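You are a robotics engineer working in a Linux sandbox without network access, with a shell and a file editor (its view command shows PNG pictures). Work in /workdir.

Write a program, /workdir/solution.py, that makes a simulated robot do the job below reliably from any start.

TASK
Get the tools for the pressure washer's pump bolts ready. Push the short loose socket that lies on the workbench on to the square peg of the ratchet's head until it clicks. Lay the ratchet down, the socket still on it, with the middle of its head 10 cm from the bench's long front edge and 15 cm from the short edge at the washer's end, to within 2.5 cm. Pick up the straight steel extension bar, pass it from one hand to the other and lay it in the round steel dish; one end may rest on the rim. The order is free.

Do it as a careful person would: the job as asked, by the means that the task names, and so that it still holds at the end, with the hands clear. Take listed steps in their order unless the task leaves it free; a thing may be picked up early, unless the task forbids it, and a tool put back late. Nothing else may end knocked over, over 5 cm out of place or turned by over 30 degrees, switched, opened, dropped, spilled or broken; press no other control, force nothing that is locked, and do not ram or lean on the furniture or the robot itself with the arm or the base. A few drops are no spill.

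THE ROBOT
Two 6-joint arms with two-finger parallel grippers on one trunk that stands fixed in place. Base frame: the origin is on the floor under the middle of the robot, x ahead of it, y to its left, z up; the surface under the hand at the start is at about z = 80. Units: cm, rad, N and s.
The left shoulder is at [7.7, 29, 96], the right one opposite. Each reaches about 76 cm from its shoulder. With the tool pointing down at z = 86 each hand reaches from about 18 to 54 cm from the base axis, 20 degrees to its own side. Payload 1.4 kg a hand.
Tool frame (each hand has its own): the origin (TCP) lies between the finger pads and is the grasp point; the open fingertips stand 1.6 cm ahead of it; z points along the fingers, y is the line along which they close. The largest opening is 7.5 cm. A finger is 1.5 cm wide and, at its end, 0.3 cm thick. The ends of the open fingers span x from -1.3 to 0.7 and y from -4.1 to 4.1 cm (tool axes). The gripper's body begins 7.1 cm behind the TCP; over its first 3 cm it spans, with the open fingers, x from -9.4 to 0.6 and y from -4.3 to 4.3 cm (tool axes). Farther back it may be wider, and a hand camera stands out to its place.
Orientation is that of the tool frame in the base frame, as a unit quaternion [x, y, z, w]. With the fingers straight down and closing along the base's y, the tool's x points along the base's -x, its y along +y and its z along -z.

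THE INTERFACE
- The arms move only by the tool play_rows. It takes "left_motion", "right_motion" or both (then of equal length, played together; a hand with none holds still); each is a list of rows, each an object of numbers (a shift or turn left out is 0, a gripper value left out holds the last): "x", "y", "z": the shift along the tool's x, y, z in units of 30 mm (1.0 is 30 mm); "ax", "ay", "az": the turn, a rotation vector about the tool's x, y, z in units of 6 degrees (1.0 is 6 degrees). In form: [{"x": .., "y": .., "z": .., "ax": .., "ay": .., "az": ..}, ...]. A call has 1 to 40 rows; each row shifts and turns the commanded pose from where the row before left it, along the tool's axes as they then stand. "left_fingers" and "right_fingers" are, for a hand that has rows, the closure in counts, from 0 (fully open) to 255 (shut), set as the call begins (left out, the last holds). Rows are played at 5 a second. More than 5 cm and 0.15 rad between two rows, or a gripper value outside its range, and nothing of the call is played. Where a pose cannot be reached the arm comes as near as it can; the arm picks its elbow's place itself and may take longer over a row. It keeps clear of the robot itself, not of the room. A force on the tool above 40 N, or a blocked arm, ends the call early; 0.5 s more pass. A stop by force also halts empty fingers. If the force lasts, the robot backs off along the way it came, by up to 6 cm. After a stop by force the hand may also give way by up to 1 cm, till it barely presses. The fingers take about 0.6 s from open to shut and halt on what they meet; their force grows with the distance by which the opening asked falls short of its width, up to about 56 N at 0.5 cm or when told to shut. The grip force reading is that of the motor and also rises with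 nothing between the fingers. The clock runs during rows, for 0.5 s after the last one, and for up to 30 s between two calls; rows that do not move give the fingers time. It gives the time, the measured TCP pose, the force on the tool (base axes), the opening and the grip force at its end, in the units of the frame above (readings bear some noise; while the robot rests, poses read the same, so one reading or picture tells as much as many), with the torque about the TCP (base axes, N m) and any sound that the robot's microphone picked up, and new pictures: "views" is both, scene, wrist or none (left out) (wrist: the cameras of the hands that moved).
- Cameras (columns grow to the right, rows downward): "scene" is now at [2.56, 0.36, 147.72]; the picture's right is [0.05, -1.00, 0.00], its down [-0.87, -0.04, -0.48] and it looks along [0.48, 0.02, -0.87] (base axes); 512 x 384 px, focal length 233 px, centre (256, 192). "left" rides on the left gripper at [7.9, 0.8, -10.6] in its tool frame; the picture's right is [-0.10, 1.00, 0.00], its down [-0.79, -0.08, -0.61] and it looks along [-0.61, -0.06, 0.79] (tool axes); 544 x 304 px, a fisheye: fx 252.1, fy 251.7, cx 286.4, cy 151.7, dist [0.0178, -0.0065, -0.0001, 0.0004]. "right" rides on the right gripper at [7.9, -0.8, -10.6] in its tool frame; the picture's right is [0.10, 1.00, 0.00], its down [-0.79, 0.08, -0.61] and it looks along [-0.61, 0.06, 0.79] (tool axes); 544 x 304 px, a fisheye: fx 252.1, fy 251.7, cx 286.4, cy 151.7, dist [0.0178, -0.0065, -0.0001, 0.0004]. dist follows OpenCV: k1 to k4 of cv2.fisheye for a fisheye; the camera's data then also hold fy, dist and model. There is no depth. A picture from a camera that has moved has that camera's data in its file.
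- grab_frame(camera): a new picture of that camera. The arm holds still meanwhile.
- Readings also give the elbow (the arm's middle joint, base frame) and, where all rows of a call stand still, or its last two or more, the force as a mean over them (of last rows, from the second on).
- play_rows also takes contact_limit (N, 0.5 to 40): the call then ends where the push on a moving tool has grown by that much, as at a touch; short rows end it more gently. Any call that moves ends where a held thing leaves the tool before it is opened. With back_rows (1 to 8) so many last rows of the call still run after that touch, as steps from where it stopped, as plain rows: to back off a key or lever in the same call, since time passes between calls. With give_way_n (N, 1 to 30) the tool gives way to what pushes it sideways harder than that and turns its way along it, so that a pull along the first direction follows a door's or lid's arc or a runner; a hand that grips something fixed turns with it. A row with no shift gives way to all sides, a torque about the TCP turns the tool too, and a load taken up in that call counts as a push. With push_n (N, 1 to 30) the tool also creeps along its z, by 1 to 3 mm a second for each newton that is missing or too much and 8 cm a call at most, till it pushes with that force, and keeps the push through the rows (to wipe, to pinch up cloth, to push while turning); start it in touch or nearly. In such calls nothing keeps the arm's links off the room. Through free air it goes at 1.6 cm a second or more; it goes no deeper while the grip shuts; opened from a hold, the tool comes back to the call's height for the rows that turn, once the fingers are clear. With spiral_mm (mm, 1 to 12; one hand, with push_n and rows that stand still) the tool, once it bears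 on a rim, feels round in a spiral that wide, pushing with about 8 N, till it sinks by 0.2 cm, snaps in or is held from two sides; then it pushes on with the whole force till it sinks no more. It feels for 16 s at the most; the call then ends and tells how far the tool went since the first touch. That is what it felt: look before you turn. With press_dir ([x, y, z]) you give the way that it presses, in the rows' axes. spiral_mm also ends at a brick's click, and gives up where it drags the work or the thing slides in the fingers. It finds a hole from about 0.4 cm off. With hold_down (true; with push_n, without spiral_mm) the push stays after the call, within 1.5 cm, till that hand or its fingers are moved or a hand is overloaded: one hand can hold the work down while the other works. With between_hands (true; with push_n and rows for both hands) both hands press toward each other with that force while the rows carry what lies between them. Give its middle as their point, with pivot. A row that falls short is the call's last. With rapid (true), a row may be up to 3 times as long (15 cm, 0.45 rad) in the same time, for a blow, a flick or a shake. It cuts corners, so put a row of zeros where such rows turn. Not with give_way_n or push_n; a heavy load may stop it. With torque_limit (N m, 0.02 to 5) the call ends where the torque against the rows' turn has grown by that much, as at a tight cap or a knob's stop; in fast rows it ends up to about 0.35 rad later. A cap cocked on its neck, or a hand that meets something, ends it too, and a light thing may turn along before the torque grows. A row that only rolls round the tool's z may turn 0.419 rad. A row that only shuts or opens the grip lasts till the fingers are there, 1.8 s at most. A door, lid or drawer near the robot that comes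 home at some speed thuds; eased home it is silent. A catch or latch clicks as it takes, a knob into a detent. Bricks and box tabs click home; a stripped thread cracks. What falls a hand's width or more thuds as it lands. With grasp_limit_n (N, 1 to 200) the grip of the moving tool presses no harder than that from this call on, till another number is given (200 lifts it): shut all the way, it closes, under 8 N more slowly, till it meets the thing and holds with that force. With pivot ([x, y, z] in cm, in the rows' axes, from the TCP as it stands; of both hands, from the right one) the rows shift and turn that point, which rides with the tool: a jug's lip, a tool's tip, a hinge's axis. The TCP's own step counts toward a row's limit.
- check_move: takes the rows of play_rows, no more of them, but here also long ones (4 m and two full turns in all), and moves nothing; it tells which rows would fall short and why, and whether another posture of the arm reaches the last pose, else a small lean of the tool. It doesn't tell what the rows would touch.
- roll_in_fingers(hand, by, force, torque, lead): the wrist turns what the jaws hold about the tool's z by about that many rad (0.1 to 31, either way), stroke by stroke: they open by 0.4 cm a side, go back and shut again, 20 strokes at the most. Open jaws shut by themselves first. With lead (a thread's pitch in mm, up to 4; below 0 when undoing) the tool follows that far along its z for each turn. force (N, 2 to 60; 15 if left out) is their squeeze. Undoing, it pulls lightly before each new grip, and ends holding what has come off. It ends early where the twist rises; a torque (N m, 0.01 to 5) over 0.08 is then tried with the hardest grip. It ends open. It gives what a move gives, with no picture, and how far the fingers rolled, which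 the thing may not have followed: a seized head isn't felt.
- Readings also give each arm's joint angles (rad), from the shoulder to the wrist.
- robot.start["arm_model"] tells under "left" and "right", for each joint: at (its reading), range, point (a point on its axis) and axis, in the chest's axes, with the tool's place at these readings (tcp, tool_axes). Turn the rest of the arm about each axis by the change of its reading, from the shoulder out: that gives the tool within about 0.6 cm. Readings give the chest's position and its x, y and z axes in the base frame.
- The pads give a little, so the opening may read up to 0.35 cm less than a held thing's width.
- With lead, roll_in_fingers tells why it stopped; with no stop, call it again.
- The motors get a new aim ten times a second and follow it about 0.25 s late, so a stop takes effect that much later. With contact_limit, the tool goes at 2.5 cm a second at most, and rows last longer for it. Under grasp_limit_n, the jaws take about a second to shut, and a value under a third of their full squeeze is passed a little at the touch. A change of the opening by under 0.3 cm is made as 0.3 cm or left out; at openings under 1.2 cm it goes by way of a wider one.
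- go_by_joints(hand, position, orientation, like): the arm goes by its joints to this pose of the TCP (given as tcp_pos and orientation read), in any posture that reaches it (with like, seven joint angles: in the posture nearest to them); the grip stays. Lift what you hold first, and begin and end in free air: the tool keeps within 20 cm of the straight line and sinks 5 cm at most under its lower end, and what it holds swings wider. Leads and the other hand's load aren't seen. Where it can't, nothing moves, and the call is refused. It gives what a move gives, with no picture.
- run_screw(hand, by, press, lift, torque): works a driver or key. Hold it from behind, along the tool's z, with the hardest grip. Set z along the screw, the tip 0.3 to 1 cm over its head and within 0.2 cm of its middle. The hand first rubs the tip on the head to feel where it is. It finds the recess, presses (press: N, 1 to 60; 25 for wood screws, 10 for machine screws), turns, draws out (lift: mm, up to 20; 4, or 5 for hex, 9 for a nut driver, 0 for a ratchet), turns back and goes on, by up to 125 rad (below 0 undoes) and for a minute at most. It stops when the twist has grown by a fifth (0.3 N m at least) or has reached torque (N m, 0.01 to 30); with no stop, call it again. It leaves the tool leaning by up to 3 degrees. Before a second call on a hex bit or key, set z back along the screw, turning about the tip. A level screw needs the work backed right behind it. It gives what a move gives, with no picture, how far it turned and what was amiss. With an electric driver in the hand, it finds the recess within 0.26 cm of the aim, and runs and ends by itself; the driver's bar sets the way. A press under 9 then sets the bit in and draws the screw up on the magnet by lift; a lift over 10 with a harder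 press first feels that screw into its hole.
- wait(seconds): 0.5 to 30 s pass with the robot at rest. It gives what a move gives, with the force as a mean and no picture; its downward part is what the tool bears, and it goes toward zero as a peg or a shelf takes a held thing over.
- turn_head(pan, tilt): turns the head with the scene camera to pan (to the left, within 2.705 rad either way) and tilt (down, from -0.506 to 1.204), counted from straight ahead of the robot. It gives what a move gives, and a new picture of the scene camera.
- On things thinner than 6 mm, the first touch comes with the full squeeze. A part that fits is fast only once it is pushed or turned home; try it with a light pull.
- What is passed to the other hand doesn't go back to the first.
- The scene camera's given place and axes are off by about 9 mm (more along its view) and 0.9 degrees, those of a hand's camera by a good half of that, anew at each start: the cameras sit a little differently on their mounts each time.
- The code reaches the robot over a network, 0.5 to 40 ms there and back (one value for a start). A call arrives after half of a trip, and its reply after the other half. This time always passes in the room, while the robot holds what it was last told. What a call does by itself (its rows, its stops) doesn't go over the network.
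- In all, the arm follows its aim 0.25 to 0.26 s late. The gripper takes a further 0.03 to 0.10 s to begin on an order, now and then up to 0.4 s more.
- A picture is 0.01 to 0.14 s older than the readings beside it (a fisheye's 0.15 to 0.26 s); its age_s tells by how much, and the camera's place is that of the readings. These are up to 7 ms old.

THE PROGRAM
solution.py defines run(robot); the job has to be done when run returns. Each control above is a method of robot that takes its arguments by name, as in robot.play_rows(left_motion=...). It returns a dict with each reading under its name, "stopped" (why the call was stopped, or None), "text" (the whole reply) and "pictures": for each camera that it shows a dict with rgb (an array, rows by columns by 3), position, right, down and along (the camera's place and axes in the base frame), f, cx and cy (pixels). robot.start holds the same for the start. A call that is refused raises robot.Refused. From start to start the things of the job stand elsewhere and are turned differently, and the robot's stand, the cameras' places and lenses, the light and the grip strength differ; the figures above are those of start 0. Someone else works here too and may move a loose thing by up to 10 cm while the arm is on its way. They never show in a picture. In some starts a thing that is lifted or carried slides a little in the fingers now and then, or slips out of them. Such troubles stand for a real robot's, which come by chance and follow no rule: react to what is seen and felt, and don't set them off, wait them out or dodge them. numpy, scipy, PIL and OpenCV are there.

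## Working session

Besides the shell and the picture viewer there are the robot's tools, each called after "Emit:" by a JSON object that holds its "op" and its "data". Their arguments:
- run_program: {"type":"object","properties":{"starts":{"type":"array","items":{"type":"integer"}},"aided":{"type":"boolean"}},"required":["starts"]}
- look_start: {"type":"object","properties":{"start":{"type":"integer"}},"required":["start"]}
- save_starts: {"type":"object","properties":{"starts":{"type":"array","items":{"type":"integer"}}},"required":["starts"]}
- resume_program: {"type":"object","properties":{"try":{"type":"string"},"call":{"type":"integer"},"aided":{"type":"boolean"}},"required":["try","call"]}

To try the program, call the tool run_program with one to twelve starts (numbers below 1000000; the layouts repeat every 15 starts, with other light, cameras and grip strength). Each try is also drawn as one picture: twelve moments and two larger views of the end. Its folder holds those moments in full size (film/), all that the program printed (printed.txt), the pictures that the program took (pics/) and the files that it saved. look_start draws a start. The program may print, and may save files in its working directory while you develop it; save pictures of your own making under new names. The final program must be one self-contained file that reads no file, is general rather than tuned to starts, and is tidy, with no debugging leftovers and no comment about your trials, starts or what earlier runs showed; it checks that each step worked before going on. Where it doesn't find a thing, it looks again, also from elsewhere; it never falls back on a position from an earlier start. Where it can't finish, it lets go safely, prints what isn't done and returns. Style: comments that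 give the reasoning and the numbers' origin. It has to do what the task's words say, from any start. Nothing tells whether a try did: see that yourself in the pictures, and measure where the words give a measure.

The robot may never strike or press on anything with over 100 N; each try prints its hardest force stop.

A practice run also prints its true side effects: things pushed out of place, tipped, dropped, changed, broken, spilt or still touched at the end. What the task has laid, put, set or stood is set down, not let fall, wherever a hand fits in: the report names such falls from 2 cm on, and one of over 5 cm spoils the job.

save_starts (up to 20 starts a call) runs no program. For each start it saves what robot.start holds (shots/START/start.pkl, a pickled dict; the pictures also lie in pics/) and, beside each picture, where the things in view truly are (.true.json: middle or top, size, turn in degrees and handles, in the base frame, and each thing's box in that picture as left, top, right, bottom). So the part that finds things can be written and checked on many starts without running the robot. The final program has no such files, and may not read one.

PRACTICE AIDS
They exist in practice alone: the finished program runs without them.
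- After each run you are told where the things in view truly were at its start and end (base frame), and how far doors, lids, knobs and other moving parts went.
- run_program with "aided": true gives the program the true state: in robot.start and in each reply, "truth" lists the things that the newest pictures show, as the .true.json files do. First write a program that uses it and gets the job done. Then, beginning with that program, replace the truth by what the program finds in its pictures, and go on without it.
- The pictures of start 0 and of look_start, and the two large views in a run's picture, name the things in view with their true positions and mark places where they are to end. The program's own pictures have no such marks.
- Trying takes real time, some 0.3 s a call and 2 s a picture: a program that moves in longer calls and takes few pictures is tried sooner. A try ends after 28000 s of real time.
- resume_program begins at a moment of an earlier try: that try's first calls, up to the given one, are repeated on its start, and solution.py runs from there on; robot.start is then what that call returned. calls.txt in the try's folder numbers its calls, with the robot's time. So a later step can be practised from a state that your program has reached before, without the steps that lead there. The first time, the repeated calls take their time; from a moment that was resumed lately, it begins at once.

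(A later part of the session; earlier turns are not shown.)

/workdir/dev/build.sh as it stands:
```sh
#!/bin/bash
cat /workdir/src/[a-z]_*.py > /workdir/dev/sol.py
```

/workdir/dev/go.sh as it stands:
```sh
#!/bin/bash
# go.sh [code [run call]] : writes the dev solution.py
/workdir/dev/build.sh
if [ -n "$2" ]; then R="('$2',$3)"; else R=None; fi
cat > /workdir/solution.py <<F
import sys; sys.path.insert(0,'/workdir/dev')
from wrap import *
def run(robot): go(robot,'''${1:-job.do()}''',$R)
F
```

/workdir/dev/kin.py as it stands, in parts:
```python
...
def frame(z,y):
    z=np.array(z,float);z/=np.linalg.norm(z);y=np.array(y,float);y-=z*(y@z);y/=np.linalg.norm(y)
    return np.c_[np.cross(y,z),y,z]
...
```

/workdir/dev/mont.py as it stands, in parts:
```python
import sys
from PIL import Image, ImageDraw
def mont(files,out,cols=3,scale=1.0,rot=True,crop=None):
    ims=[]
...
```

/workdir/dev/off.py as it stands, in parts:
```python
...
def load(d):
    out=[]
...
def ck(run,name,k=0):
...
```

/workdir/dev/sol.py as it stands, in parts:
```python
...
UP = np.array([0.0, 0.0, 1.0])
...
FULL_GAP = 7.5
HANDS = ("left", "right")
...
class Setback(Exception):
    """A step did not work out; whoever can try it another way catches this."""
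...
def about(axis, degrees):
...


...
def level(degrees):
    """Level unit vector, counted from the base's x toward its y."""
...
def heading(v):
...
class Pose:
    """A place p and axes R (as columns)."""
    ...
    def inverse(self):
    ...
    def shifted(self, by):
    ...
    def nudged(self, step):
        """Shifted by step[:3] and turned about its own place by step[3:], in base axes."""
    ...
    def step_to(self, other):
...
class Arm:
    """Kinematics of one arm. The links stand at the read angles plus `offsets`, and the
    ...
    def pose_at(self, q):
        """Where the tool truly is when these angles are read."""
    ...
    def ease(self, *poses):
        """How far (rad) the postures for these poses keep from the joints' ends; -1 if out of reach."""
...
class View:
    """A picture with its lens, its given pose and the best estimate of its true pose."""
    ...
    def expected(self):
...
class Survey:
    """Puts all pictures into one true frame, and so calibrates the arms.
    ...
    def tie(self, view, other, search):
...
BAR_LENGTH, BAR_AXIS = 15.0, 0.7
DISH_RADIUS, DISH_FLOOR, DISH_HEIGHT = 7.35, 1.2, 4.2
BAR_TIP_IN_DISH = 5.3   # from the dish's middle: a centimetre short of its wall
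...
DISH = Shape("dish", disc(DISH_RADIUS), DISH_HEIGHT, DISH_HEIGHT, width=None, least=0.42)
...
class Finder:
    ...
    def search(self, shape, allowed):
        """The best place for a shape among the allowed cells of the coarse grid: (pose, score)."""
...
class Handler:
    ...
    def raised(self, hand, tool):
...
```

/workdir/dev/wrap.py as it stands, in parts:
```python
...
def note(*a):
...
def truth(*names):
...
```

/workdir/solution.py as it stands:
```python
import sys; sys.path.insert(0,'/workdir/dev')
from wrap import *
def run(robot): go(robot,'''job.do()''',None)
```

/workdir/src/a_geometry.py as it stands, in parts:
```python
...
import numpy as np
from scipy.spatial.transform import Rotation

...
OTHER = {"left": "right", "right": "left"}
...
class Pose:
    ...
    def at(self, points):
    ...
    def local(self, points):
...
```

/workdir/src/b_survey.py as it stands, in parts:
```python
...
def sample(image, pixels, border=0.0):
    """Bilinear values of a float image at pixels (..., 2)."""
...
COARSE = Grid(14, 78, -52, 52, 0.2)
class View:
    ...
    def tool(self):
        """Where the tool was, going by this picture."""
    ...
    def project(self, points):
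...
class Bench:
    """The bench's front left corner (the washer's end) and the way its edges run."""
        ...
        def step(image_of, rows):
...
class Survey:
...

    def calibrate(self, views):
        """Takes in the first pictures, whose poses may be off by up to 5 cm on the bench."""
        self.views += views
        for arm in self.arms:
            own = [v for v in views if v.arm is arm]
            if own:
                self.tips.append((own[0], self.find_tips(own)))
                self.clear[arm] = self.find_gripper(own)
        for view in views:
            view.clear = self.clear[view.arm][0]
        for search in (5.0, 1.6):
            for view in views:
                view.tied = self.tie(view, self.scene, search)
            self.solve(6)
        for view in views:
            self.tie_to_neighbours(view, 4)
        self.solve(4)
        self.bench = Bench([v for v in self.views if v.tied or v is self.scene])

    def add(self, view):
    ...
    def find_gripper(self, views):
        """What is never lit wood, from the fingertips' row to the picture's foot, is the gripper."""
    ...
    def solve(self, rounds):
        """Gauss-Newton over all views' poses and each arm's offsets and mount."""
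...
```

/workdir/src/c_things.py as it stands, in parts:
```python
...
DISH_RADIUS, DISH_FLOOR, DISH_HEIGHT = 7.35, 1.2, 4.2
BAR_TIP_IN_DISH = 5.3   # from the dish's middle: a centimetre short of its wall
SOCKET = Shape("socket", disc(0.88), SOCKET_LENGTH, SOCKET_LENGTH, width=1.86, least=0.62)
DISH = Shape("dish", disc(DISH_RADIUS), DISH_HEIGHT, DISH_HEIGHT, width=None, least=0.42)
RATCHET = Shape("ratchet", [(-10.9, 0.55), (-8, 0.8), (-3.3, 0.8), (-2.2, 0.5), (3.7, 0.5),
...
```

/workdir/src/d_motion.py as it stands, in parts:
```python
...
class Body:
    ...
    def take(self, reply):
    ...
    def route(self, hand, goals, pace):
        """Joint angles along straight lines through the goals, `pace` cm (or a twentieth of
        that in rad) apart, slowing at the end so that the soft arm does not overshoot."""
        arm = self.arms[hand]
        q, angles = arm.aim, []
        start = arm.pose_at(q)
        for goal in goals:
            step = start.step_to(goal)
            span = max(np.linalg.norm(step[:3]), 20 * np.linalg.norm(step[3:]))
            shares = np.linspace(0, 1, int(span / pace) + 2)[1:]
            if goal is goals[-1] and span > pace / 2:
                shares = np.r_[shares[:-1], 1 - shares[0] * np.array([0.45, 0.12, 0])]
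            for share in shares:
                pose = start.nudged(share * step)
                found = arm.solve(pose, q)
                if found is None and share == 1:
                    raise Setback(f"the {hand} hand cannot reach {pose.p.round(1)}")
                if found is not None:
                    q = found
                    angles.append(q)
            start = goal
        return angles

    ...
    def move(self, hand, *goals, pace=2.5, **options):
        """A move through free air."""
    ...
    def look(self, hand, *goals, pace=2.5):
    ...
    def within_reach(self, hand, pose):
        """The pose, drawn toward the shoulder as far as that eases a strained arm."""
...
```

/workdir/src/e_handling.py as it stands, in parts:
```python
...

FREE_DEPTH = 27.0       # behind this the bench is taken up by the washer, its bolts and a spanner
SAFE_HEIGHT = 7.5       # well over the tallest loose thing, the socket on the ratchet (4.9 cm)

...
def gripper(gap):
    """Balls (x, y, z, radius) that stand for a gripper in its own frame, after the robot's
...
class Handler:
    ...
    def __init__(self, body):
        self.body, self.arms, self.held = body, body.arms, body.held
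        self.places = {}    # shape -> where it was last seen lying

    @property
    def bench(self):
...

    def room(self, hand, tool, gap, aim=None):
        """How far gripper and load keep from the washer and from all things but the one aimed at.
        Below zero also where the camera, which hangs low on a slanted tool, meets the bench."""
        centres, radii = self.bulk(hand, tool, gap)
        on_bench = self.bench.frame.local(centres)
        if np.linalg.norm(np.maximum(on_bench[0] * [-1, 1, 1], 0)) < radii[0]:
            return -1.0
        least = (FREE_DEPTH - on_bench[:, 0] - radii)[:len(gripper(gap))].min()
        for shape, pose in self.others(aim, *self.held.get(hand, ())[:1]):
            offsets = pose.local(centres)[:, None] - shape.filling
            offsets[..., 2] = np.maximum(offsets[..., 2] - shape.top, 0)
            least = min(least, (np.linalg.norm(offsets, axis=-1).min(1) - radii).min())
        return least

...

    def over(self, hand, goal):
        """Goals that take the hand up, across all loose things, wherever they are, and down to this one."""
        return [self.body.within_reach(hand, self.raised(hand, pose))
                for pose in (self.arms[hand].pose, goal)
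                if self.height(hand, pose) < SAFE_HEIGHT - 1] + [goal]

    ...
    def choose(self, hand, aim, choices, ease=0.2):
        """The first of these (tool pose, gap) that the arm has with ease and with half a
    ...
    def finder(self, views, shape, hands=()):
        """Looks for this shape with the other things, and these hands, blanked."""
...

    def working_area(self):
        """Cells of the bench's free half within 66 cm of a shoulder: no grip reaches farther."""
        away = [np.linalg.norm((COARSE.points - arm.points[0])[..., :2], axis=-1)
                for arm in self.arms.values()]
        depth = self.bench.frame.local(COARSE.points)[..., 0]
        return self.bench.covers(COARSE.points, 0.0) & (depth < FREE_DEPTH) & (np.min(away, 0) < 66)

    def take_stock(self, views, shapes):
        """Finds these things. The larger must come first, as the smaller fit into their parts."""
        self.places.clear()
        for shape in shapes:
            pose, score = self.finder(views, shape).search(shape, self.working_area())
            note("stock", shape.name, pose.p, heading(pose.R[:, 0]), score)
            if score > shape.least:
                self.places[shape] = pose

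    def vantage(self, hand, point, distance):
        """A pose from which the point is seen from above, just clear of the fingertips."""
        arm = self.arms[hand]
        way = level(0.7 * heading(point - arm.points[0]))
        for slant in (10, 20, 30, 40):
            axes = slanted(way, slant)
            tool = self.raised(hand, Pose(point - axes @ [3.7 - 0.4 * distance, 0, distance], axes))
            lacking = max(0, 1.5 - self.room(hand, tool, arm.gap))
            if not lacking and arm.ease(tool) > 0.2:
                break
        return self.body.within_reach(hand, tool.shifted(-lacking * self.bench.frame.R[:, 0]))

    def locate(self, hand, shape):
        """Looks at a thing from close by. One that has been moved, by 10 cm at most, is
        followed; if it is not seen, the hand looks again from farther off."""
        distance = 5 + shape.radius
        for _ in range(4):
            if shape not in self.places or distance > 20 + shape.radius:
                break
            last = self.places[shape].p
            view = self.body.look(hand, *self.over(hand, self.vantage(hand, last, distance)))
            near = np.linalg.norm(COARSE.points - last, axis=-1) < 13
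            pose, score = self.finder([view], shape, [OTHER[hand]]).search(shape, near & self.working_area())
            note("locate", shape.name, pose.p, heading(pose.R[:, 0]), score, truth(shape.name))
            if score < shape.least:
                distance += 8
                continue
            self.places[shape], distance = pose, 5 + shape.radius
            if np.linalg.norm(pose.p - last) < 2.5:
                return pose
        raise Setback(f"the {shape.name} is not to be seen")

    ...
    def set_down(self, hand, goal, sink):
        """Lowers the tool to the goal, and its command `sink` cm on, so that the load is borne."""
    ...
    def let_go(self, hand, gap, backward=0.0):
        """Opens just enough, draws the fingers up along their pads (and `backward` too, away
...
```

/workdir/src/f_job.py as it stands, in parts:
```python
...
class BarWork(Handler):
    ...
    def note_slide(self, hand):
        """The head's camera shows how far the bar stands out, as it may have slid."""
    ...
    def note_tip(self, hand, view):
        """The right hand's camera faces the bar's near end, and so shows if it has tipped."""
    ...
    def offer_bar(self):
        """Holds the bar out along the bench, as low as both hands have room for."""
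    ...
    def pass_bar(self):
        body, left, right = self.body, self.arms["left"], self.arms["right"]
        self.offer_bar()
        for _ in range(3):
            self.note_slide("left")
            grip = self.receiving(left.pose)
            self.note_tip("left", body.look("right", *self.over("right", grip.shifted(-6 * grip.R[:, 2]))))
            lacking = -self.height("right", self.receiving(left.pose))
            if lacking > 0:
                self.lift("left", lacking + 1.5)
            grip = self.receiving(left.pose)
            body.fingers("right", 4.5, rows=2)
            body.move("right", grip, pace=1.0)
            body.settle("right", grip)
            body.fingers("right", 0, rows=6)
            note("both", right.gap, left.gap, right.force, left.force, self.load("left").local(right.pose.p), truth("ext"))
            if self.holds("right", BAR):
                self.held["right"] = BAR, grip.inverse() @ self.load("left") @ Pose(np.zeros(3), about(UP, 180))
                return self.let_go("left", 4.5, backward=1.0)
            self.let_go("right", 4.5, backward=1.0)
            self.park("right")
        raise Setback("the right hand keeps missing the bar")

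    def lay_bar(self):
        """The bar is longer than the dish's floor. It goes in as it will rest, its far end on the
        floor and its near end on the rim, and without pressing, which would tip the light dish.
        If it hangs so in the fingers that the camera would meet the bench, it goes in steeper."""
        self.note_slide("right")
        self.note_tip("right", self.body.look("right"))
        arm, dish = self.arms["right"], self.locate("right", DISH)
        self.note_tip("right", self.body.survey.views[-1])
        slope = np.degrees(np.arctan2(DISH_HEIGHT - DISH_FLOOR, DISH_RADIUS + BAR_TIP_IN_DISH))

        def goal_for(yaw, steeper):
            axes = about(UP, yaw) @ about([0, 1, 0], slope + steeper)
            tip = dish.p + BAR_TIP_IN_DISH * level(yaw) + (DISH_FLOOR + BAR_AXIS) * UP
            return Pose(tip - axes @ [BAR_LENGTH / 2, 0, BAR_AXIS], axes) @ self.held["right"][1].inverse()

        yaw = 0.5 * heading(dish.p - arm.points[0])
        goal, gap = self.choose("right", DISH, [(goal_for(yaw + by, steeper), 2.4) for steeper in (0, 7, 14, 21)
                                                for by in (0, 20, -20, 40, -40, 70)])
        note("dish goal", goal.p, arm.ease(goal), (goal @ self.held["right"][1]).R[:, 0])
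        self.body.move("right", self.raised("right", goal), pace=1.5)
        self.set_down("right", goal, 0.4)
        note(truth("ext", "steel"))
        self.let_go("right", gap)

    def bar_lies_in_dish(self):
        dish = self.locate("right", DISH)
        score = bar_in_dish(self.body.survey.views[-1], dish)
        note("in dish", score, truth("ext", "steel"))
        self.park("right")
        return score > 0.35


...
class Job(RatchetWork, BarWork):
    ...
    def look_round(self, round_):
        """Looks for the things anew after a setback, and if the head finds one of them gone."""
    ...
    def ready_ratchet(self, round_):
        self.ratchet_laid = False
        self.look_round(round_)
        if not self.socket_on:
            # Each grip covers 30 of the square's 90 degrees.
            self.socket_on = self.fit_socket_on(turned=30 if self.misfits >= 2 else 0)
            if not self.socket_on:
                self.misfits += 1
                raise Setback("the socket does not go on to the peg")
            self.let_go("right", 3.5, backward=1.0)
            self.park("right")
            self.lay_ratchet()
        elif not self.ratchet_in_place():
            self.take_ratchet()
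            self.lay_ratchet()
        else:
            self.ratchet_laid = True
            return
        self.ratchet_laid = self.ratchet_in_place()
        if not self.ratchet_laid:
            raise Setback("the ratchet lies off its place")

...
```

View /tmp/m0.png

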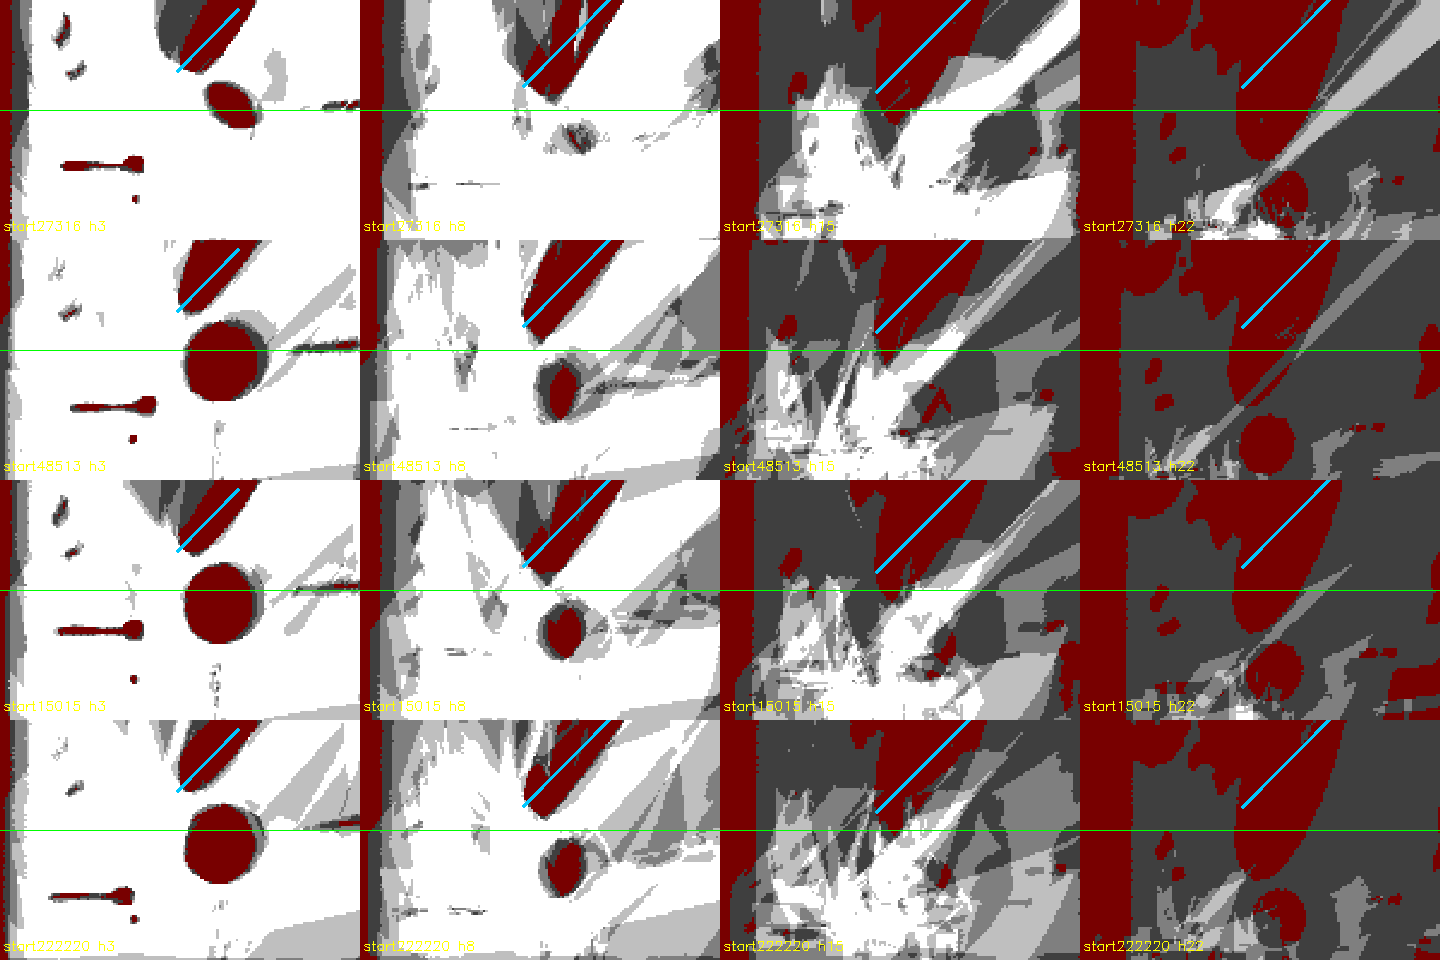

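```bash
cd /workdir; cat > /tmp/ed.py <<'E'
def sub(p,a,b):
    s=open(p).read(); assert s.count(a)==1,(p,a,s.count(a)); open(p,'w').write(s.replace(a,b))
sub('src/a_geometry.py','from scipy.spatial','from scipy import ndimage\nfrom scipy.spatial')
sub('src/e_handling.py','''FREE_DEPTH = 27.0       # behind this the bench is taken up by the washer, its bolts and a spanner
''','''FREE_DEPTH = 27.0       # only behind this does the bench hold the washer, its bolts and a spanner
''')
sub('src/e_handling.py','''        self.places = {}    # shape -> where it was last seen lying
''','''        self.places = {}    # shape -> where it was last seen lying
        self.clearance = None   # distance from the washer, in cubes of 1 cm: by depth, width, height
''')
sub('src/e_handling.py','''    def room(self, hand, tool, gap, aim=None):''','''    def map_washer(self):
        """Behind the free half, all is taken for the washer unless a camera has seen bare wood
        through it, or the dish stands there."""
        cubes = np.stack(np.mgrid[:50, :80, :30], -1)
        points = self.bench.frame.at(cubes * [1, -1, 1])
        free = cubes[..., 0] < FREE_DEPTH
        for view in self.body.survey.tied_views():
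            wood = cv2.erode((view.wood * view.clear).astype(np.float32), np.ones((3, 3)))
            free |= sample(wood, view.project(points)) > 0.9
        if DISH in self.places:
            away = np.linalg.norm((points - self.places[DISH].p)[..., :2], axis=-1)
            free |= (away < DISH.radius) & (cubes[..., 2] < DISH.top + 2)
        self.clearance = ndimage.distance_transform_edt(free)

    def room(self, hand, tool, gap, aim=None):''')
sub('src/e_handling.py','''        least = (FREE_DEPTH - on_bench[:, 0] - radii)[:len(gripper(gap))].min()
''','''        cubes = (on_bench * [1, -1, 1]).T
        least = (ndimage.map_coordinates(self.clearance, cubes, order=1, mode="nearest") - radii).min()
''')
sub('src/e_handling.py','''    def working_area(self):
        """Cells of the bench's free half within 66 cm of a shoulder: no grip reaches farther."""
        away = [np.linalg.norm((COARSE.points - arm.points[0])[..., :2], axis=-1)
                for arm in self.arms.values()]
        depth = self.bench.frame.local(COARSE.points)[..., 0]
''','''    def working_area(self, shape):
        """Where a thing is sought: on the bench's free half, and within 66 cm of a shoulder, as no
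        grip reaches farther. Nothing behind is like the dish, so only its rim need be there."""
        away = [np.linalg.norm((COARSE.points - arm.points[0])[..., :2], axis=-1)
                for arm in self.arms.values()]
        depth = self.bench.frame.local(COARSE.points)[..., 0] - DISH_RADIUS * (shape is DISH)
''')
sub('src/e_handling.py','search(shape, self.working_area())','search(shape, self.working_area(shape))')
sub('src/e_handling.py','''            pose, score = self.finder([view], shape, [OTHER[hand]]).search(shape, near & self.working_area())
''','''            finder = self.finder([view], shape, [OTHER[hand]])
            pose, score = finder.search(shape, near & self.working_area(shape))
''')
sub('src/e_handling.py','''            if score > shape.least:
                self.places[shape] = pose

''','''            if score > shape.least:
                self.places[shape] = pose
        self.map_washer()

''')
sub('src/b_survey.py','''        self.bench = Bench([v for v in self.views if v.tied or v is self.scene])
''','''        self.bench = Bench(self.tied_views())

    def tied_views(self):
        return [view for view in self.views if view.tied or view is self.scene]
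''')
E
python /tmp/ed.py; dev/build.sh; cat > /tmp/t1.py <<'E'
import sys; sys.path.insert(0,'/workdir/dev')
from off import *
import time
sol.note=lambda *a:None
for run in ['043_start27316','043_start48513','043_start15015','043_start222220','043_start84322','039_start11999']:
    job,n,T=ck(run,'fit_socket_on'); sol.note=lambda *a:None
    S=job.body.survey; b=S.bench
    views=S.views[-6:] if '27316' in run else S.views
    job.places.pop(DISH,None)
    P=dict(job.places); job.places.clear()
    F=job.finder(views,DISH); area=job.working_area(DISH)
    p,s=F.search(DISH,area)
    away=np.linalg.norm(COARSE.points-p.p,axis=-1)>9
    p2,s2=F.search(DISH,area&away)
    job.places.update(P); job.places[DISH]=p
    t=time.time(); job.map_washer()
    print(run,b.frame.local(p.p),round(s,2),'false',b.frame.local(p2.p),round(s2,2),'map time',round(time.time()-t,2))
E
python /tmp/t1.py
```

```text
043_start27316 [ 29.6  -49.59   0.  ] 0.5 false [15.05 -1.23  0.  ] 0.17 map time 0.21
043_start48513 [ 22.56 -44.6    0.  ] 0.61 false [ 35.19 -43.01   0.  ] 0.03 map time 0.15
043_start15015 [ 22.38 -44.64   0.  ] 0.65 false [ 11.28 -15.27   0.  ] 0.08 map time 0.14
043_start222220 [ 22.57 -44.83   0.  ] 0.65 false [ 18.   -26.11   0.  ] 0.09 map time 0.15
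043_start84322 [ 22.48 -44.79   0.  ] 0.59 false [ 22.38 -28.51   0.  ] 0.07 map time 0.15
039_start11999 [ 22.46 -44.67   0.  ] 0.66 false [ 22.51 -26.82   0.  ] 0.07 map time 0.15
```

```bash
cd /workdir; cat > /tmp/t2.py <<'E'
import sys; sys.path.insert(0,'/workdir/dev')
from off import *
run=sys.argv[1]
job,n,T=ck(run,'lay_bar'); sol.note=lambda *a:None
S=job.body.survey; b=S.bench; arm=job.arms['right']
home=job.places[DISH]; job.map_washer(); free0=job.clearance>0
slope = np.degrees(np.arctan2(DISH_HEIGHT - DISH_FLOOR, DISH_RADIUS + BAR_TIP_IN_DISH))
print(run,home.p,job.held['right'][1].inverse().p)
for dx in (10,7,4,0,-5,-10):
  line=''
  for dy in (10,7,4,0,-4,-7,-10):
    if np.hypot(dx,dy)>10.01: line+=' '*26; continue
    dish=home.shifted(b.frame.R@[dx,dy,0]); job.places[DISH]=dish; job.map_washer()
    job.clearance=ndimage.distance_transform_edt(free0|(job.clearance>0))
    def goal_for(yaw, steeper):
        axes = about(UP, yaw) @ about([0, 1, 0], slope + steeper)
        tip = dish.p + BAR_TIP_IN_DISH * level(yaw) + (DISH_FLOOR + BAR_AXIS) * UP
        return Pose(tip - axes @ [BAR_LENGTH / 2, 0, BAR_AXIS], axes) @ job.held["right"][1].inverse()
    yaw = 0.5 * heading(dish.p - arm.points[0]); best=None
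    for by in (0,20,-20,40,-40,70):
        g=goal_for(yaw+by,0); up=job.raised('right',g)
        r=job.room('right',g,2.4,DISH); r2=min(job.room('right',up,2.4,DISH),job.room('right',g.shifted(5*UP),7.5,DISH)); e=arm.ease(g,g.shifted(4*UP))
        m=min(1,r/0.5,r2/0.5,e/0.2)
        if best is None or m>best[0]: best=(m,by,r,r2,e)
    line+='%4d r%4.1f %4.1f e%5.2f   '%best[1:]
  print('%3d'%dx,line)
E
for r in 043_start48513 043_start84322 043_start52009 043_start15015; do python /tmp/t2.py $r & done; wait
```

```text
043_start52009 [ 54.26 -16.98  80.  ] [-2.63  0.18  0.69]
 10                                                                                  0 r 0.3 -1.0 e 0.46                                                                                 
  7                              0 r 0.0 -1.0 e 0.48      0 r 0.5 -1.0 e 0.52     20 r 2.6 -0.0 e 0.54     20 r 2.9  1.0 e 0.56      0 r 3.4  1.6 e 0.59                             
  4                             20 r 2.3  0.1 e 0.57    -20 r 1.9  0.6 e 0.53      0 r 3.5  2.2 e 0.64      0 r 3.4  2.8 e 0.66      0 r 3.7  3.5 e 0.67                             
  0    0 r 5.9  3.0 e 0.64      0 r 4.8  2.3 e 0.67      0 r 3.2  2.6 e 0.70      0 r 3.1  3.8 e 0.73      0 r 3.6  4.5 e 0.76      0 r 4.1  4.9 e 0.77      0 r 3.6  5.4 e 0.78   
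 -5                              0 r 8.2  5.8 e 0.78      0 r 7.2  6.3 e 0.81      0 r 7.8  8.1 e 0.84      0 r 5.7  6.5 e 0.86      0 r 5.2  6.1 e 0.88                             
-10                                                                                  0 r12.1 12.0 e 0.94                                                                                 
043_start48513 [ 59.96 -21.8   80.  ] [-2.47  0.2   0.74]
 10                                                                                  0 r-0.2 -1.0 e 0.18                                                                                 
  7                              0 r-0.9 -1.0 e 0.27     20 r 1.0 -0.3 e 0.28     40 r 2.1  0.2 e 0.13      0 r 1.9  0.7 e 0.35      0 r 3.4  2.1 e 0.36                             
  4                             20 r 1.6 -0.1 e 0.38    -20 r 1.0  0.9 e 0.36      0 r 2.7  2.0 e 0.45      0 r 3.8  2.4 e 0.47      0 r 5.3  3.6 e 0.47                             
  0    0 r 5.5  2.5 e 0.50      0 r 5.8  1.7 e 0.53      0 r 6.0  2.3 e 0.55      0 r 3.6  3.9 e 0.58      0 r 3.3  4.1 e 0.59      0 r 3.4  4.3 e 0.59      0 r 3.9  5.0 e 0.59   
 -5                              0 r 9.8  5.4 e 0.66      0 r 9.7  6.4 e 0.68      0 r 8.0  8.2 e 0.71      0 r 5.5  6.1 e 0.72      0 r 4.6  5.3 e 0.72                             
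-10                                                                                  0 r11.8 12.1 e 0.82                                                                                 
043_start15015 [ 48.78 -17.04  80.  ] [-2.09  0.13  0.76]
 10                                                                                 70 r 0.7 -0.6 e 0.28                                                                                 
  7                              0 r 1.6 -0.3 e 0.73      0 r 1.9 -0.3 e 0.76    -20 r 0.7  0.5 e 0.73      0 r 2.9  1.6 e 0.81      0 r 4.5  2.7 e 0.82                             
  4                             20 r 2.7  0.7 e 0.80    -40 r 2.1  1.1 e 0.61      0 r 4.2  1.4 e 0.85      0 r 3.8  4.6 e 0.88      0 r 3.9  5.2 e 0.89                             
  0    0 r 7.1  3.5 e 0.84      0 r 4.4  2.2 e 0.88      0 r 3.8  2.2 e 0.90      0 r 3.4  4.0 e 0.93      0 r 3.4  4.5 e 0.96      0 r 3.7  4.3 e 0.97      0 r 3.9  5.6 e 0.98   
 -5                              0 r 8.4  5.8 e 0.96      0 r 7.5  6.2 e 0.99      0 r 8.0  7.5 e 1.02      0 r 5.5  6.8 e 1.05      0 r 4.4  6.1 e 1.06                             
-10                                                                                  0 r12.1 11.8 e 1.10                                                                                 
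043_start84322 [ 59.48 -16.66  80.  ] [-2.02  0.04  0.74]
 10                                                                                  0 r-0.4 -1.0 e 0.17                                                                                 
  7                              0 r-0.8 -1.0 e 0.24      0 r 0.0 -1.0 e 0.29     20 r 1.4 -0.2 e 0.31     40 r 2.9  0.9 e 0.18      0 r 2.6  1.0 e 0.38                             
  4                             20 r 1.6 -0.2 e 0.37    -20 r 1.2  0.6 e 0.33      0 r 2.8  2.1 e 0.45      0 r 2.8  2.0 e 0.47      0 r 4.3  2.5 e 0.49                             
  0    0 r 5.2  2.9 e 0.47      0 r 4.1  1.7 e 0.51      0 r 3.5  2.0 e 0.54      0 r 3.4  4.0 e 0.57      0 r 3.4  4.5 e 0.60      0 r 3.7  4.4 e 0.61      0 r 4.0  5.7 e 0.61   
 -5                              0 r 8.2  4.9 e 0.64      0 r 7.4  5.3 e 0.67      0 r 7.9  7.5 e 0.70      0 r 6.0  6.6 e 0.73      0 r 5.7  6.3 e 0.74                             
-10                                                                                  0 r12.2 11.2 e 0.82                                                                                 
```

```bash
cd /workdir; cat > /tmp/t3.py <<'E'
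import sys; sys.path.insert(0,'/workdir/dev')
from off import *
L=load('043_start70566')
job,n,T=ck('043_start70566','lay_ratchet'); a=job.arms['left']
print(a.limits.T)
for i in range(62,73):
    n,k,r=L[i]
    if 'left_tcp_pos' in r:
        a.take(r); print(i,len(k.get('left_motion',[])),a.pose.p,a.q,a.force)
print(np.degrees(a.offsets), np.degrees(job.arms['right'].offsets))
job,n,T=ck('043_start222220','fit_socket_on')
for a in job.arms.values(): print(np.degrees(a.offsets),a.mount)
E
python /tmp/t3.py; cd runs/043_start222220; python ../../dev/mont.py /tmp/m0.png 3 0.9 $(ls pics/*_right.png | sed -n 2,7p) pics/002_scene.png
```

```text
[[-2.58 -1.54  0.03 -1.54  0.03 -2.06]
 [ 3.02  2.06  3.05  1.54  3.11  2.06]]
62 0 [33.3  10.34 82.15] [ 0.57  0.1   2.58 -0.29  1.19 -0.69] [-1.6  1.4  8.6]
63 5 [32.57 10.8  82.47] [ 0.57  0.07  2.57 -0.21  1.19 -0.69] [ 0.2  0.8 -3.6]
64 3 [32.46 10.92 82.57] [ 0.57  0.06  2.56 -0.19  1.19 -0.69] [ 2.6 -1.2 -5.6]
65 3 [32.4 11.  82.7] [ 0.57  0.05  2.56 -0.18  1.19 -0.69] [ 1.5 -0.8 -4.8]
66 3 [32.81 10.69 83.01] [ 0.57  0.05  2.56 -0.2   1.19 -0.69] [-2.4  2.3 -3.5]
67 18 [30.9  24.56 82.66] [ 0.16 -0.31  2.98 -0.38  1.21 -0.85] [ 1.5  0.2 -0.7]
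68 3 [30.68 24.87 82.61] [ 0.15 -0.32  2.99 -0.37  1.22 -0.87] [ 4.3 -2.5 -4.9]
69 1 [30.7  25.23 82.7 ] [ 0.15 -0.34  2.99 -0.35  1.23 -0.89] [ 1.9 -0.2 -6.1]
70 1 [30.87 25.21 82.91] [ 0.15 -0.34  2.99 -0.35  1.23 -0.89] [-2.8 -0.2 -3.9]
71 6 [32.05 25.15 82.44] [ 0.14 -0.23  2.99 -0.51  1.23 -0.9 ] [-2.6 -0.9  2.1]
[-2.37  0.44  0.26  3.55  0.55 -2.89] [ 2.1   0.58 -0.34 -1.7   0.29 -1.54]
[-2.78  1.06 -1.23  3.94  0.72  1.8 ] [ 0.79 -0.08 -1.29 -0.01  0.   -0.  ]
[ 2.48  0.19 -0.55 -3.7   0.14 -5.22] [-0.16 -0.12 -0.67 -0.   -0.02 -0.  ]
```

View /tmp/m0.png

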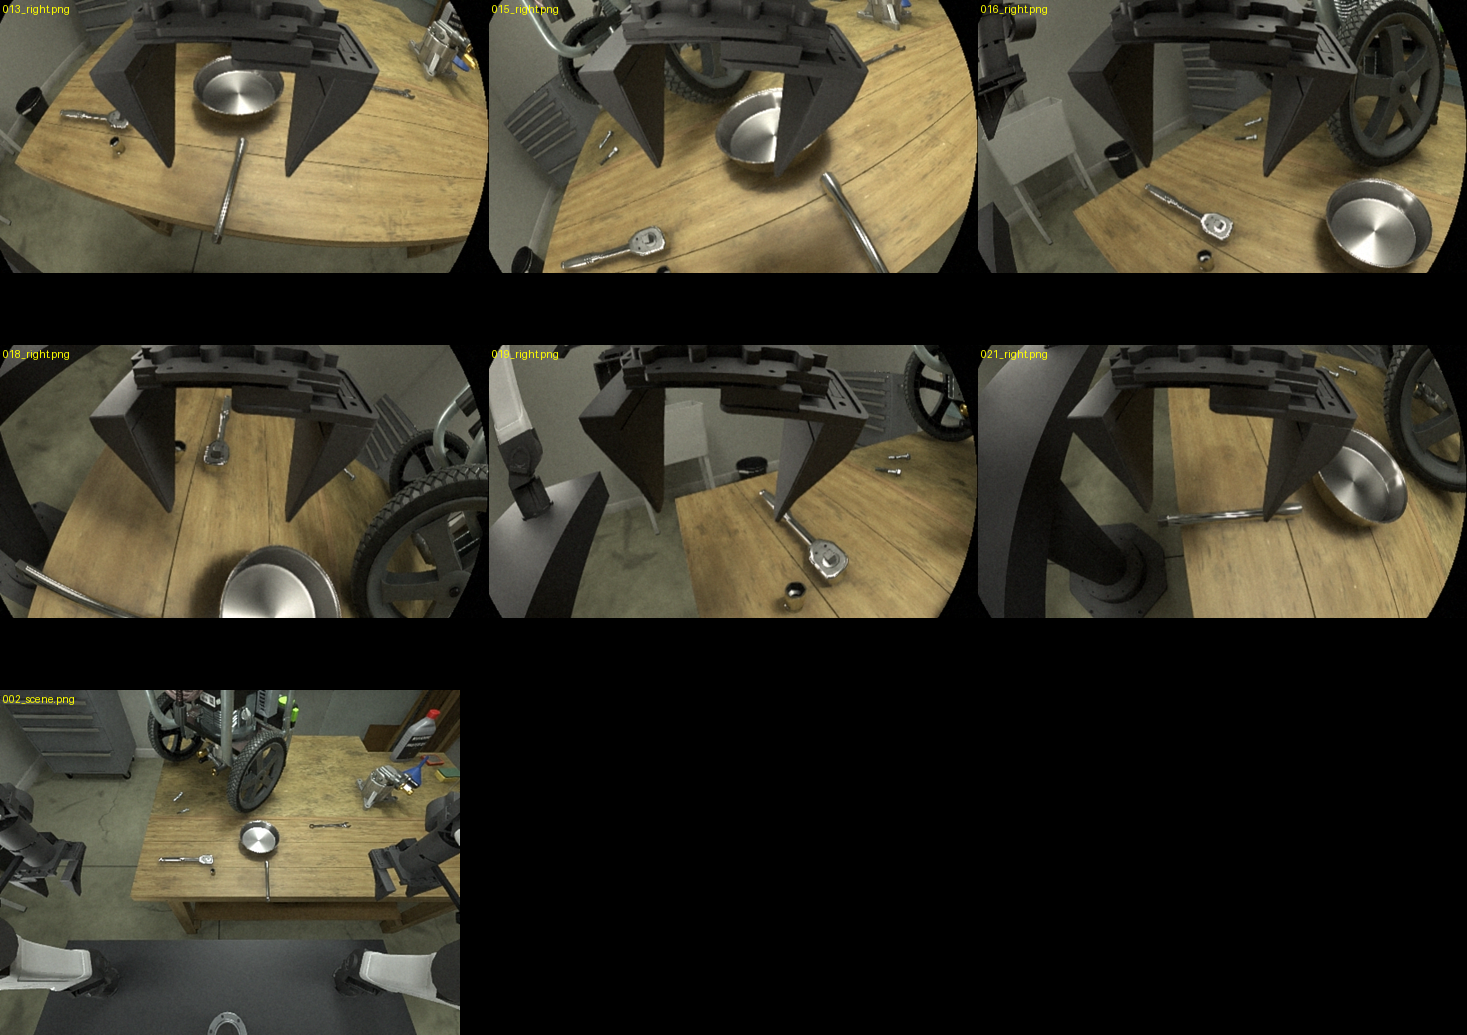

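```bash
cd /workdir; cat > /tmp/t4.py <<'E'
import sys; sys.path.insert(0,'/workdir/dev')
from off import *
import time
def first(run):
    L=load(run); arms={h:Arm(h,L[0][2]) for h in HANDS}; s=None; views=[]
    for n,k,r in L[1:17]:
        if 'left_tcp_pos' in r:
            for a in arms.values(): a.take(r)
        for c,p in r.get('pictures',{}).items():
            if c=='scene': s=s or Survey(arms,View(p))
            else: views.append(View(p,arms[c]))
    return s,views,arms
for run in sys.argv[1:]:
    s,views,arms=first(run); s.views+=views
    for h,a in arms.items():
        own=[v for v in views if v.arm is a]; out=[]
        for roll in (-10,-5,0,5,10):
            a.offsets[5]=np.radians(roll); t=time.time()
            for v in own: v.pose=v.expected()
            out.append([s.tie(v,s.scene,5.0) for v in own])
        print(run,h,out,round(time.time()-t,2))
E
python /tmp/t4.py 043_start222220 043_start70566 043_start27316 043_start48513; cat > /tmp/t5.py <<'E'
import sys; sys.path.insert(0,'/workdir/dev')
from off import *
import os
O=[]
for d in sorted(glob.glob('/workdir/runs/039_*')+glob.glob('/workdir/runs/043_*')):
    job,n,T=ck(os.path.basename(d),'fit_socket_on')
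    O+= [np.degrees(a.offsets) for a in job.arms.values()]
O=np.array(O); print(O[::2].mean(0),O[1::2].mean(0),O.std(0),np.abs(O).max(0))
E
python /tmp/t5.py
```

```text
043_start222220 left [[8, 15, 0, 0, 0, 0], [16, 39, 0, 21, 0, 0], [45, 52, 22, 34, 12, 46], [63, 46, 30, 33, 18, 41], [29, 22, 0, 12, 15, 22]] 0.38
043_start222220 right [[26, 29, 9, 0, 8, 8], [18, 28, 0, 8, 0, 14], [0, 0, 0, 0, 0, 0], [0, 0, 0, 0, 0, 0], [0, 0, 0, 0, 0, 0]] 0.26
043_start70566 left [[30, 26, 0, 14, 12, 29], [49, 29, 32, 22, 17, 24], [52, 43, 44, 24, 32, 24], [27, 26, 32, 13, 36, 12], [0, 0, 0, 0, 0, 0]] 0.5
043_start70566 right [[27, 27, 25, 19, 19, 16], [48, 48, 60, 31, 57, 42], [54, 48, 58, 33, 48, 51], [37, 26, 30, 27, 23, 40], [0, 8, 16, 0, 14, 16]] 0.36
043_start27316 left [[23, 29, 22, 18, 13, 26], [36, 46, 49, 30, 40, 44], [60, 54, 64, 37, 41, 49], [48, 46, 33, 36, 27, 24], [0, 12, 13, 0, 0, 10]] 0.44
043_start27316 right [[47, 43, 27, 16, 13, 29], [33, 50, 49, 0, 43, 35], [54, 30, 50, 0, 49, 33], [20, 0, 14, 0, 31, 23], [0, 0, 0, 0, 8, 13]] 0.49
043_start48513 left [[16, 17, 17, 8, 16, 10], [24, 36, 29, 30, 41, 14], [34, 47, 57, 45, 47, 12], [35, 38, 43, 37, 24, 11], [12, 21, 22, 23, 10, 9]] 0.26
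043_start48513 right [[0, 0, 19, 0, 16, 0], [20, 46, 44, 23, 39, 0], [38, 54, 47, 40, 46, 9], [46, 36, 27, 41, 23, 12], [24, 0, 16, 25, 0, 10]] 0.34
[-0.68  0.43 -0.34  0.6   0.01 -0.63] [-0.21  0.03  0.03 -0.35 -0.39 -0.91] [1.36 0.44 0.57 2.19 1.15 2.53] [2.78 1.29 1.23 4.01 2.33 6.17]
```

```bash
cd /workdir; cat > /tmp/ed.py <<'E'
def sub(p,a,b):
    s=open(p).read(); assert s.count(a)==1,(p,a,s.count(a)); open(p,'w').write(s.replace(a,b))
sub('src/b_survey.py','''    def calibrate(self, views):
        """Takes in the first pictures, whose poses may be off by up to 5 cm on the bench."""
''','''    def guess_wrist(self, arm, views):
        """Grain that is turned by over 7 degrees does not match, so the fit starts from the best
        of some offsets in the wrist's pitch and roll."""
        def matches_with(offsets):
            arm.offsets[[3, 5]] = np.radians(offsets)
            for view in views:
                view.pose = view.expected()
            return sum(self.tie(view, self.scene, 5.0) for view in views)

        matches_with(max(((pitch, roll) for pitch in (0, -3, 3) for roll in (0, -5, 5)), key=matches_with))

    def calibrate(self, views):
        """Takes in the first pictures, whose poses may be off by up to 5 cm on the bench."""
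''')
sub('src/b_survey.py','''                self.clear[arm] = self.find_gripper(own)
''','''                self.clear[arm] = self.find_gripper(own)
                self.guess_wrist(arm, own)
''')
sub('src/d_motion.py','''        that in rad) apart, slowing at the end so that the soft arm does not overshoot."""
        arm = self.arms[hand]
''','''        that in rad) apart, slowing at the end so that the soft arm does not overshoot.
        At a joint's end it may stay 1.5 cm short of a goal."""
        def span_of(step):
            return max(np.linalg.norm(step[:3]), 20 * np.linalg.norm(step[3:]))

        arm = self.arms[hand]
''')
sub('src/d_motion.py','''            span = max(np.linalg.norm(step[:3]), 20 * np.linalg.norm(step[3:]))
''','''            span = span_of(step)
''')
sub('src/d_motion.py','''                pose = start.nudged(share * step)
                found = arm.solve(pose, q)
                if found is None and share == 1:
                    raise Setback(f"the {hand} hand cannot reach {pose.p.round(1)}")
                if found is not None:
                    q = found
                    angles.append(q)
            start = goal
''','''                found = arm.solve(start.nudged(share * step), q)
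                if found is not None:
                    q = found
                    angles.append(q)
            if span_of(arm.pose_at(q).step_to(goal)) > 1.5:
                raise Setback(f"the {hand} hand cannot reach {goal.p.round(1)}")
            start = goal
''')
sub('src/c_things.py','width=None, least=0.42)','width=None, least=0.35)')
sub('src/c_things.py','''BAR_TIP_IN_DISH = 5.3   # from the dish's middle: a centimetre short of its wall
''','')
sub('src/e_handling.py','''    def over(self, hand, goal):''','''    def backed_off(self, hand, tool):
        """The pose, drawn toward the bench's front edge as far as it takes to have 1.5 cm of room."""
        return max((tool.shifted(-by * self.bench.frame.R[:, 0]) for by in range(12)),
                   key=lambda nearer: min(1.5, self.room(hand, nearer, FULL_GAP)))

    def over(self, hand, goal):''')
sub('src/e_handling.py','''            lacking = max(0, 1.5 - self.room(hand, tool, arm.gap))
            if not lacking and arm.ease(tool) > 0.2:
                break
        return self.body.within_reach(hand, tool.shifted(-lacking * self.bench.frame.R[:, 0]))
''','''            if self.room(hand, tool, FULL_GAP) > 1.5 and arm.ease(tool) > 0.2:
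                break
        return self.backed_off(hand, self.body.within_reach(hand, tool))
''')
s=open('src/f_job.py').read()
a=s.index('    def lay_bar(self):'); b=s.index('    def bar_lies_in_dish(self):')
s=s[:a]+'''    def lay_bar(self):
        """The bar is longer than the dish's floor. It goes in as it will rest, its far end on the
        floor and its near end on the rim, and without pressing, which would tip the light dish.
        If it hangs so in the fingers that the camera would meet the bench, it goes in steeper.
        If the dish stands close to the washer, the hand comes and goes by the front."""
        self.note_slide("right")
        self.note_tip("right", self.body.look("right"))
        arm, dish = self.arms["right"], self.locate("right", DISH)
        self.note_tip("right", self.body.survey.views[-1])

        def goal_for(yaw, beyond, steeper):
            slope = np.degrees(np.arctan2(DISH_HEIGHT - DISH_FLOOR, DISH_RADIUS + beyond))
            axes = about(UP, yaw) @ about([0, 1, 0], slope + steeper)
            tip = dish.p + beyond * level(yaw) + (DISH_FLOOR + BAR_AXIS) * UP
            return Pose(tip - axes @ [BAR_LENGTH / 2, 0, BAR_AXIS], axes) @ self.held["right"][1].inverse()

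        # At 5.3 cm beyond the dish's middle the far end is a centimetre short of the wall.
        yaw = 0.5 * heading(dish.p - arm.points[0])
        choices = [(goal_for(yaw + by, beyond, steeper), 2.4) for steeper in (0, 7, 14, 21)
                   for beyond in (5.3, 3.8) for by in (0, 20, -20, 40, -40, 70)]
        goal, gap = self.choose("right", DISH, choices)
        entry = self.backed_off("right", self.raised("right", goal))
        cramped = np.linalg.norm((entry.p - goal.p)[:2]) > 0.5
        note("dish goal", goal.p, arm.ease(goal), (goal @ self.held["right"][1]).R[:, 0], "entry", entry.p, self.room("right", goal, gap, DISH))
        self.body.move("right", entry, pace=1.5)
        self.set_down("right", goal, 0.4)
        note(truth("ext", "steel"))
        self.let_go("right", gap, backward=float(cramped))

'''+s[b:]
open('src/f_job.py','w').write(s)
sub('src/f_job.py','''        self.look_round(round_)
        if not self.bar_passed:
''','''        self.look_round(round_)
        if DISH not in self.places:
            raise Setback("the dish is not to be seen")
        if not self.bar_passed:
''')
sub('src/f_job.py','''        body, left, right = self.body, self.arms["left"], self.arms["right"]
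        self.offer_bar()''','''        body, left = self.body, self.arms["left"]
        self.offer_bar()''')
sub('src/f_job.py','''note("both", right.gap, left.gap, right.force, left.force, self.load("left").local(right.pose.p), truth("ext"))''','''note("both", self.arms["right"].gap, left.gap, self.load("left").local(self.arms["right"].pose.p), truth("ext"))''')
E
python /tmp/ed.py; dev/build.sh; cat > /tmp/t6.py <<'E'
import sys; sys.path.insert(0,'/workdir/dev')
exec(open('/tmp/t4.py').read().split('for run in sys.argv')[0])
for run in sys.argv[1:]:
    s,views,arms=first(run); t=time.time(); s.calibrate(views)
    job,n,T=ck(run,'fit_socket_on')
    print(run,[v.tied for v in views],round(time.time()-t,1),[np.abs(np.degrees(arms[h].offsets-job.arms[h].offsets)).max().round(2) for h in HANDS],s.bench.frame.p-job.bench.frame.p,flush=True)
E
nproc; ls -d runs/039_* runs/043_* | xargs -n1 basename | xargs -P4 -n6 python /tmp/t6.py
```

```text
2
039_start4520 [65, 116, 181, 248, 297, 235, 294, 290, 274, 299, 304, 244] 30.5 [np.float64(0.03), np.float64(0.05)] [-0.2  -0.13  0.  ]
043_start48513 [54, 113, 178, 229, 256, 213, 278, 312, 316, 306, 321, 253] 31.9 [np.float64(0.02), np.float64(0.04)] [0. 0. 0.]
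043_start105924 [67, 128, 196, 260, 314, 224, 333, 331, 327, 330, 317, 284] 33.2 [np.float64(0.03), np.float64(0.04)] [0. 0. 0.]
039_start1013 [64, 124, 185, 255, 284, 308, 310, 315, 331, 327, 336, 226] 33.6 [np.float64(0.03), np.float64(0.02)] [0. 0. 0.]
043_start52009 [57, 118, 180, 227, 282, 274, 266, 308, 317, 312, 328, 251] 29.8 [np.float64(0.05), np.float64(0.03)] [0. 0. 0.]
039_start5777 [61, 121, 178, 250, 277, 282, 297, 305, 306, 289, 320, 226] 32.8 [np.float64(0.12), np.float64(0.04)] [0. 0. 0.]
043_start15015 [67, 118, 173, 249, 297, 255, 285, 283, 304, 307, 325, 221] 32.6 [np.float64(0.03), np.float64(0.02)] [0. 0. 0.]
039_start10240 [66, 122, 189, 247, 305, 264, 289, 316, 321, 321, 333, 305] 32.5 [np.float64(0.04), np.float64(0.02)] [0. 0. 0.]
039_start11999 [66, 128, 179, 249, 292, 229, 304, 308, 324, 316, 321, 258] 19.7 [np.float64(0.04), np.float64(0.02)] [0. 0. 0.]
043_start61730 [57, 125, 183, 250, 294, 226, 283, 306, 318, 297, 315, 244] 33.9 [np.float64(0.02), np.float64(0.03)] [0. 0. 0.]
039_start6104 [62, 127, 189, 248, 299, 273, 320, 315, 326, 318, 331, 211] 35.6 [np.float64(0.02), np.float64(0.06)] [0. 0. 0.]
043_start222220 [56, 100, 162, 197, 264, 232, 229, 281, 305, 277, 301, 256] 38.2 [np.float64(0.16), np.float64(0.44)] [-0.27 -0.13  0.  ]
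039_start2291 [65, 122, 193, 258, 274, 271, 302, 311, 323, 316, 341, 233] 33.7 [np.float64(0.03), np.float64(0.02)] [0.  0.1 0. ]
043_start70566 [63, 120, 178, 233, 292, 255, 293, 299, 309, 276, 324, 307] 30.8 [np.float64(0.02), np.float64(0.01)] [ 0.  -0.1  0. ]
039_start7355 [59, 101, 162, 221, 260, 238, 292, 301, 297, 291, 304, 253] 31.2 [np.float64(0.03), np.float64(0.03)] [0. 0. 0.]
043_start27316 [61, 120, 179, 223, 261, 273, 207, 296, 318, 219, 317, 235] 32.7 [np.float64(0.25), np.float64(0.1)] [0. 0. 0.]
039_start3456 [59, 111, 168, 235, 276, 259, 293, 316, 314, 288, 316, 314] 29.8 [np.float64(0.03), np.float64(0.02)] [0. 0. 0.]
043_start84322 [65, 129, 197, 232, 286, 278, 249, 309, 302, 305, 313, 214] 29.0 [np.float64(0.02), np.float64(0.04)] [ 0.  -0.1  0. ]
039_start8888 [57, 122, 182, 243, 278, 313, 301, 313, 318, 323, 330, 242] 30.1 [np.float64(0.03), np.float64(0.02)] [0. 0. 0.]
043_start318851 [54, 115, 181, 246, 261, 266, 265, 304, 315, 306, 325, 244] 33.0 [np.float64(0.1), np.float64(0.29)] [-0.  -0.1  0. ]
039_start407 [55, 108, 162, 239, 270, 274, 275, 287, 301, 300, 317, 226] 29.7 [np.float64(0.01), np.float64(0.09)] [0. 0. 0.]
039_start9123 [53, 124, 182, 230, 244, 215, 278, 318, 321, 312, 328, 271] 25.1 [np.float64(0.01), np.float64(0.03)] [0. 0. 0.]
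043_start91148 [61, 123, 191, 240, 276, 307, 317, 317, 311, 323, 337, 257] 35.5 [np.float64(0.04), np.float64(0.06)] [0. 0. 0.]
043_start33002 [63, 124, 181, 258, 270, 277, 313, 323, 310, 313, 326, 232] 23.9 [np.float64(0.04), np.float64(0.04)] [0. 0. 0.]
```

```bash
cd /workdir; dev/go.sh "
job.map_washer()
job.get_bearings=lambda r:None
job.do()
" 043_start27316 16
```

```text
(no output)
```

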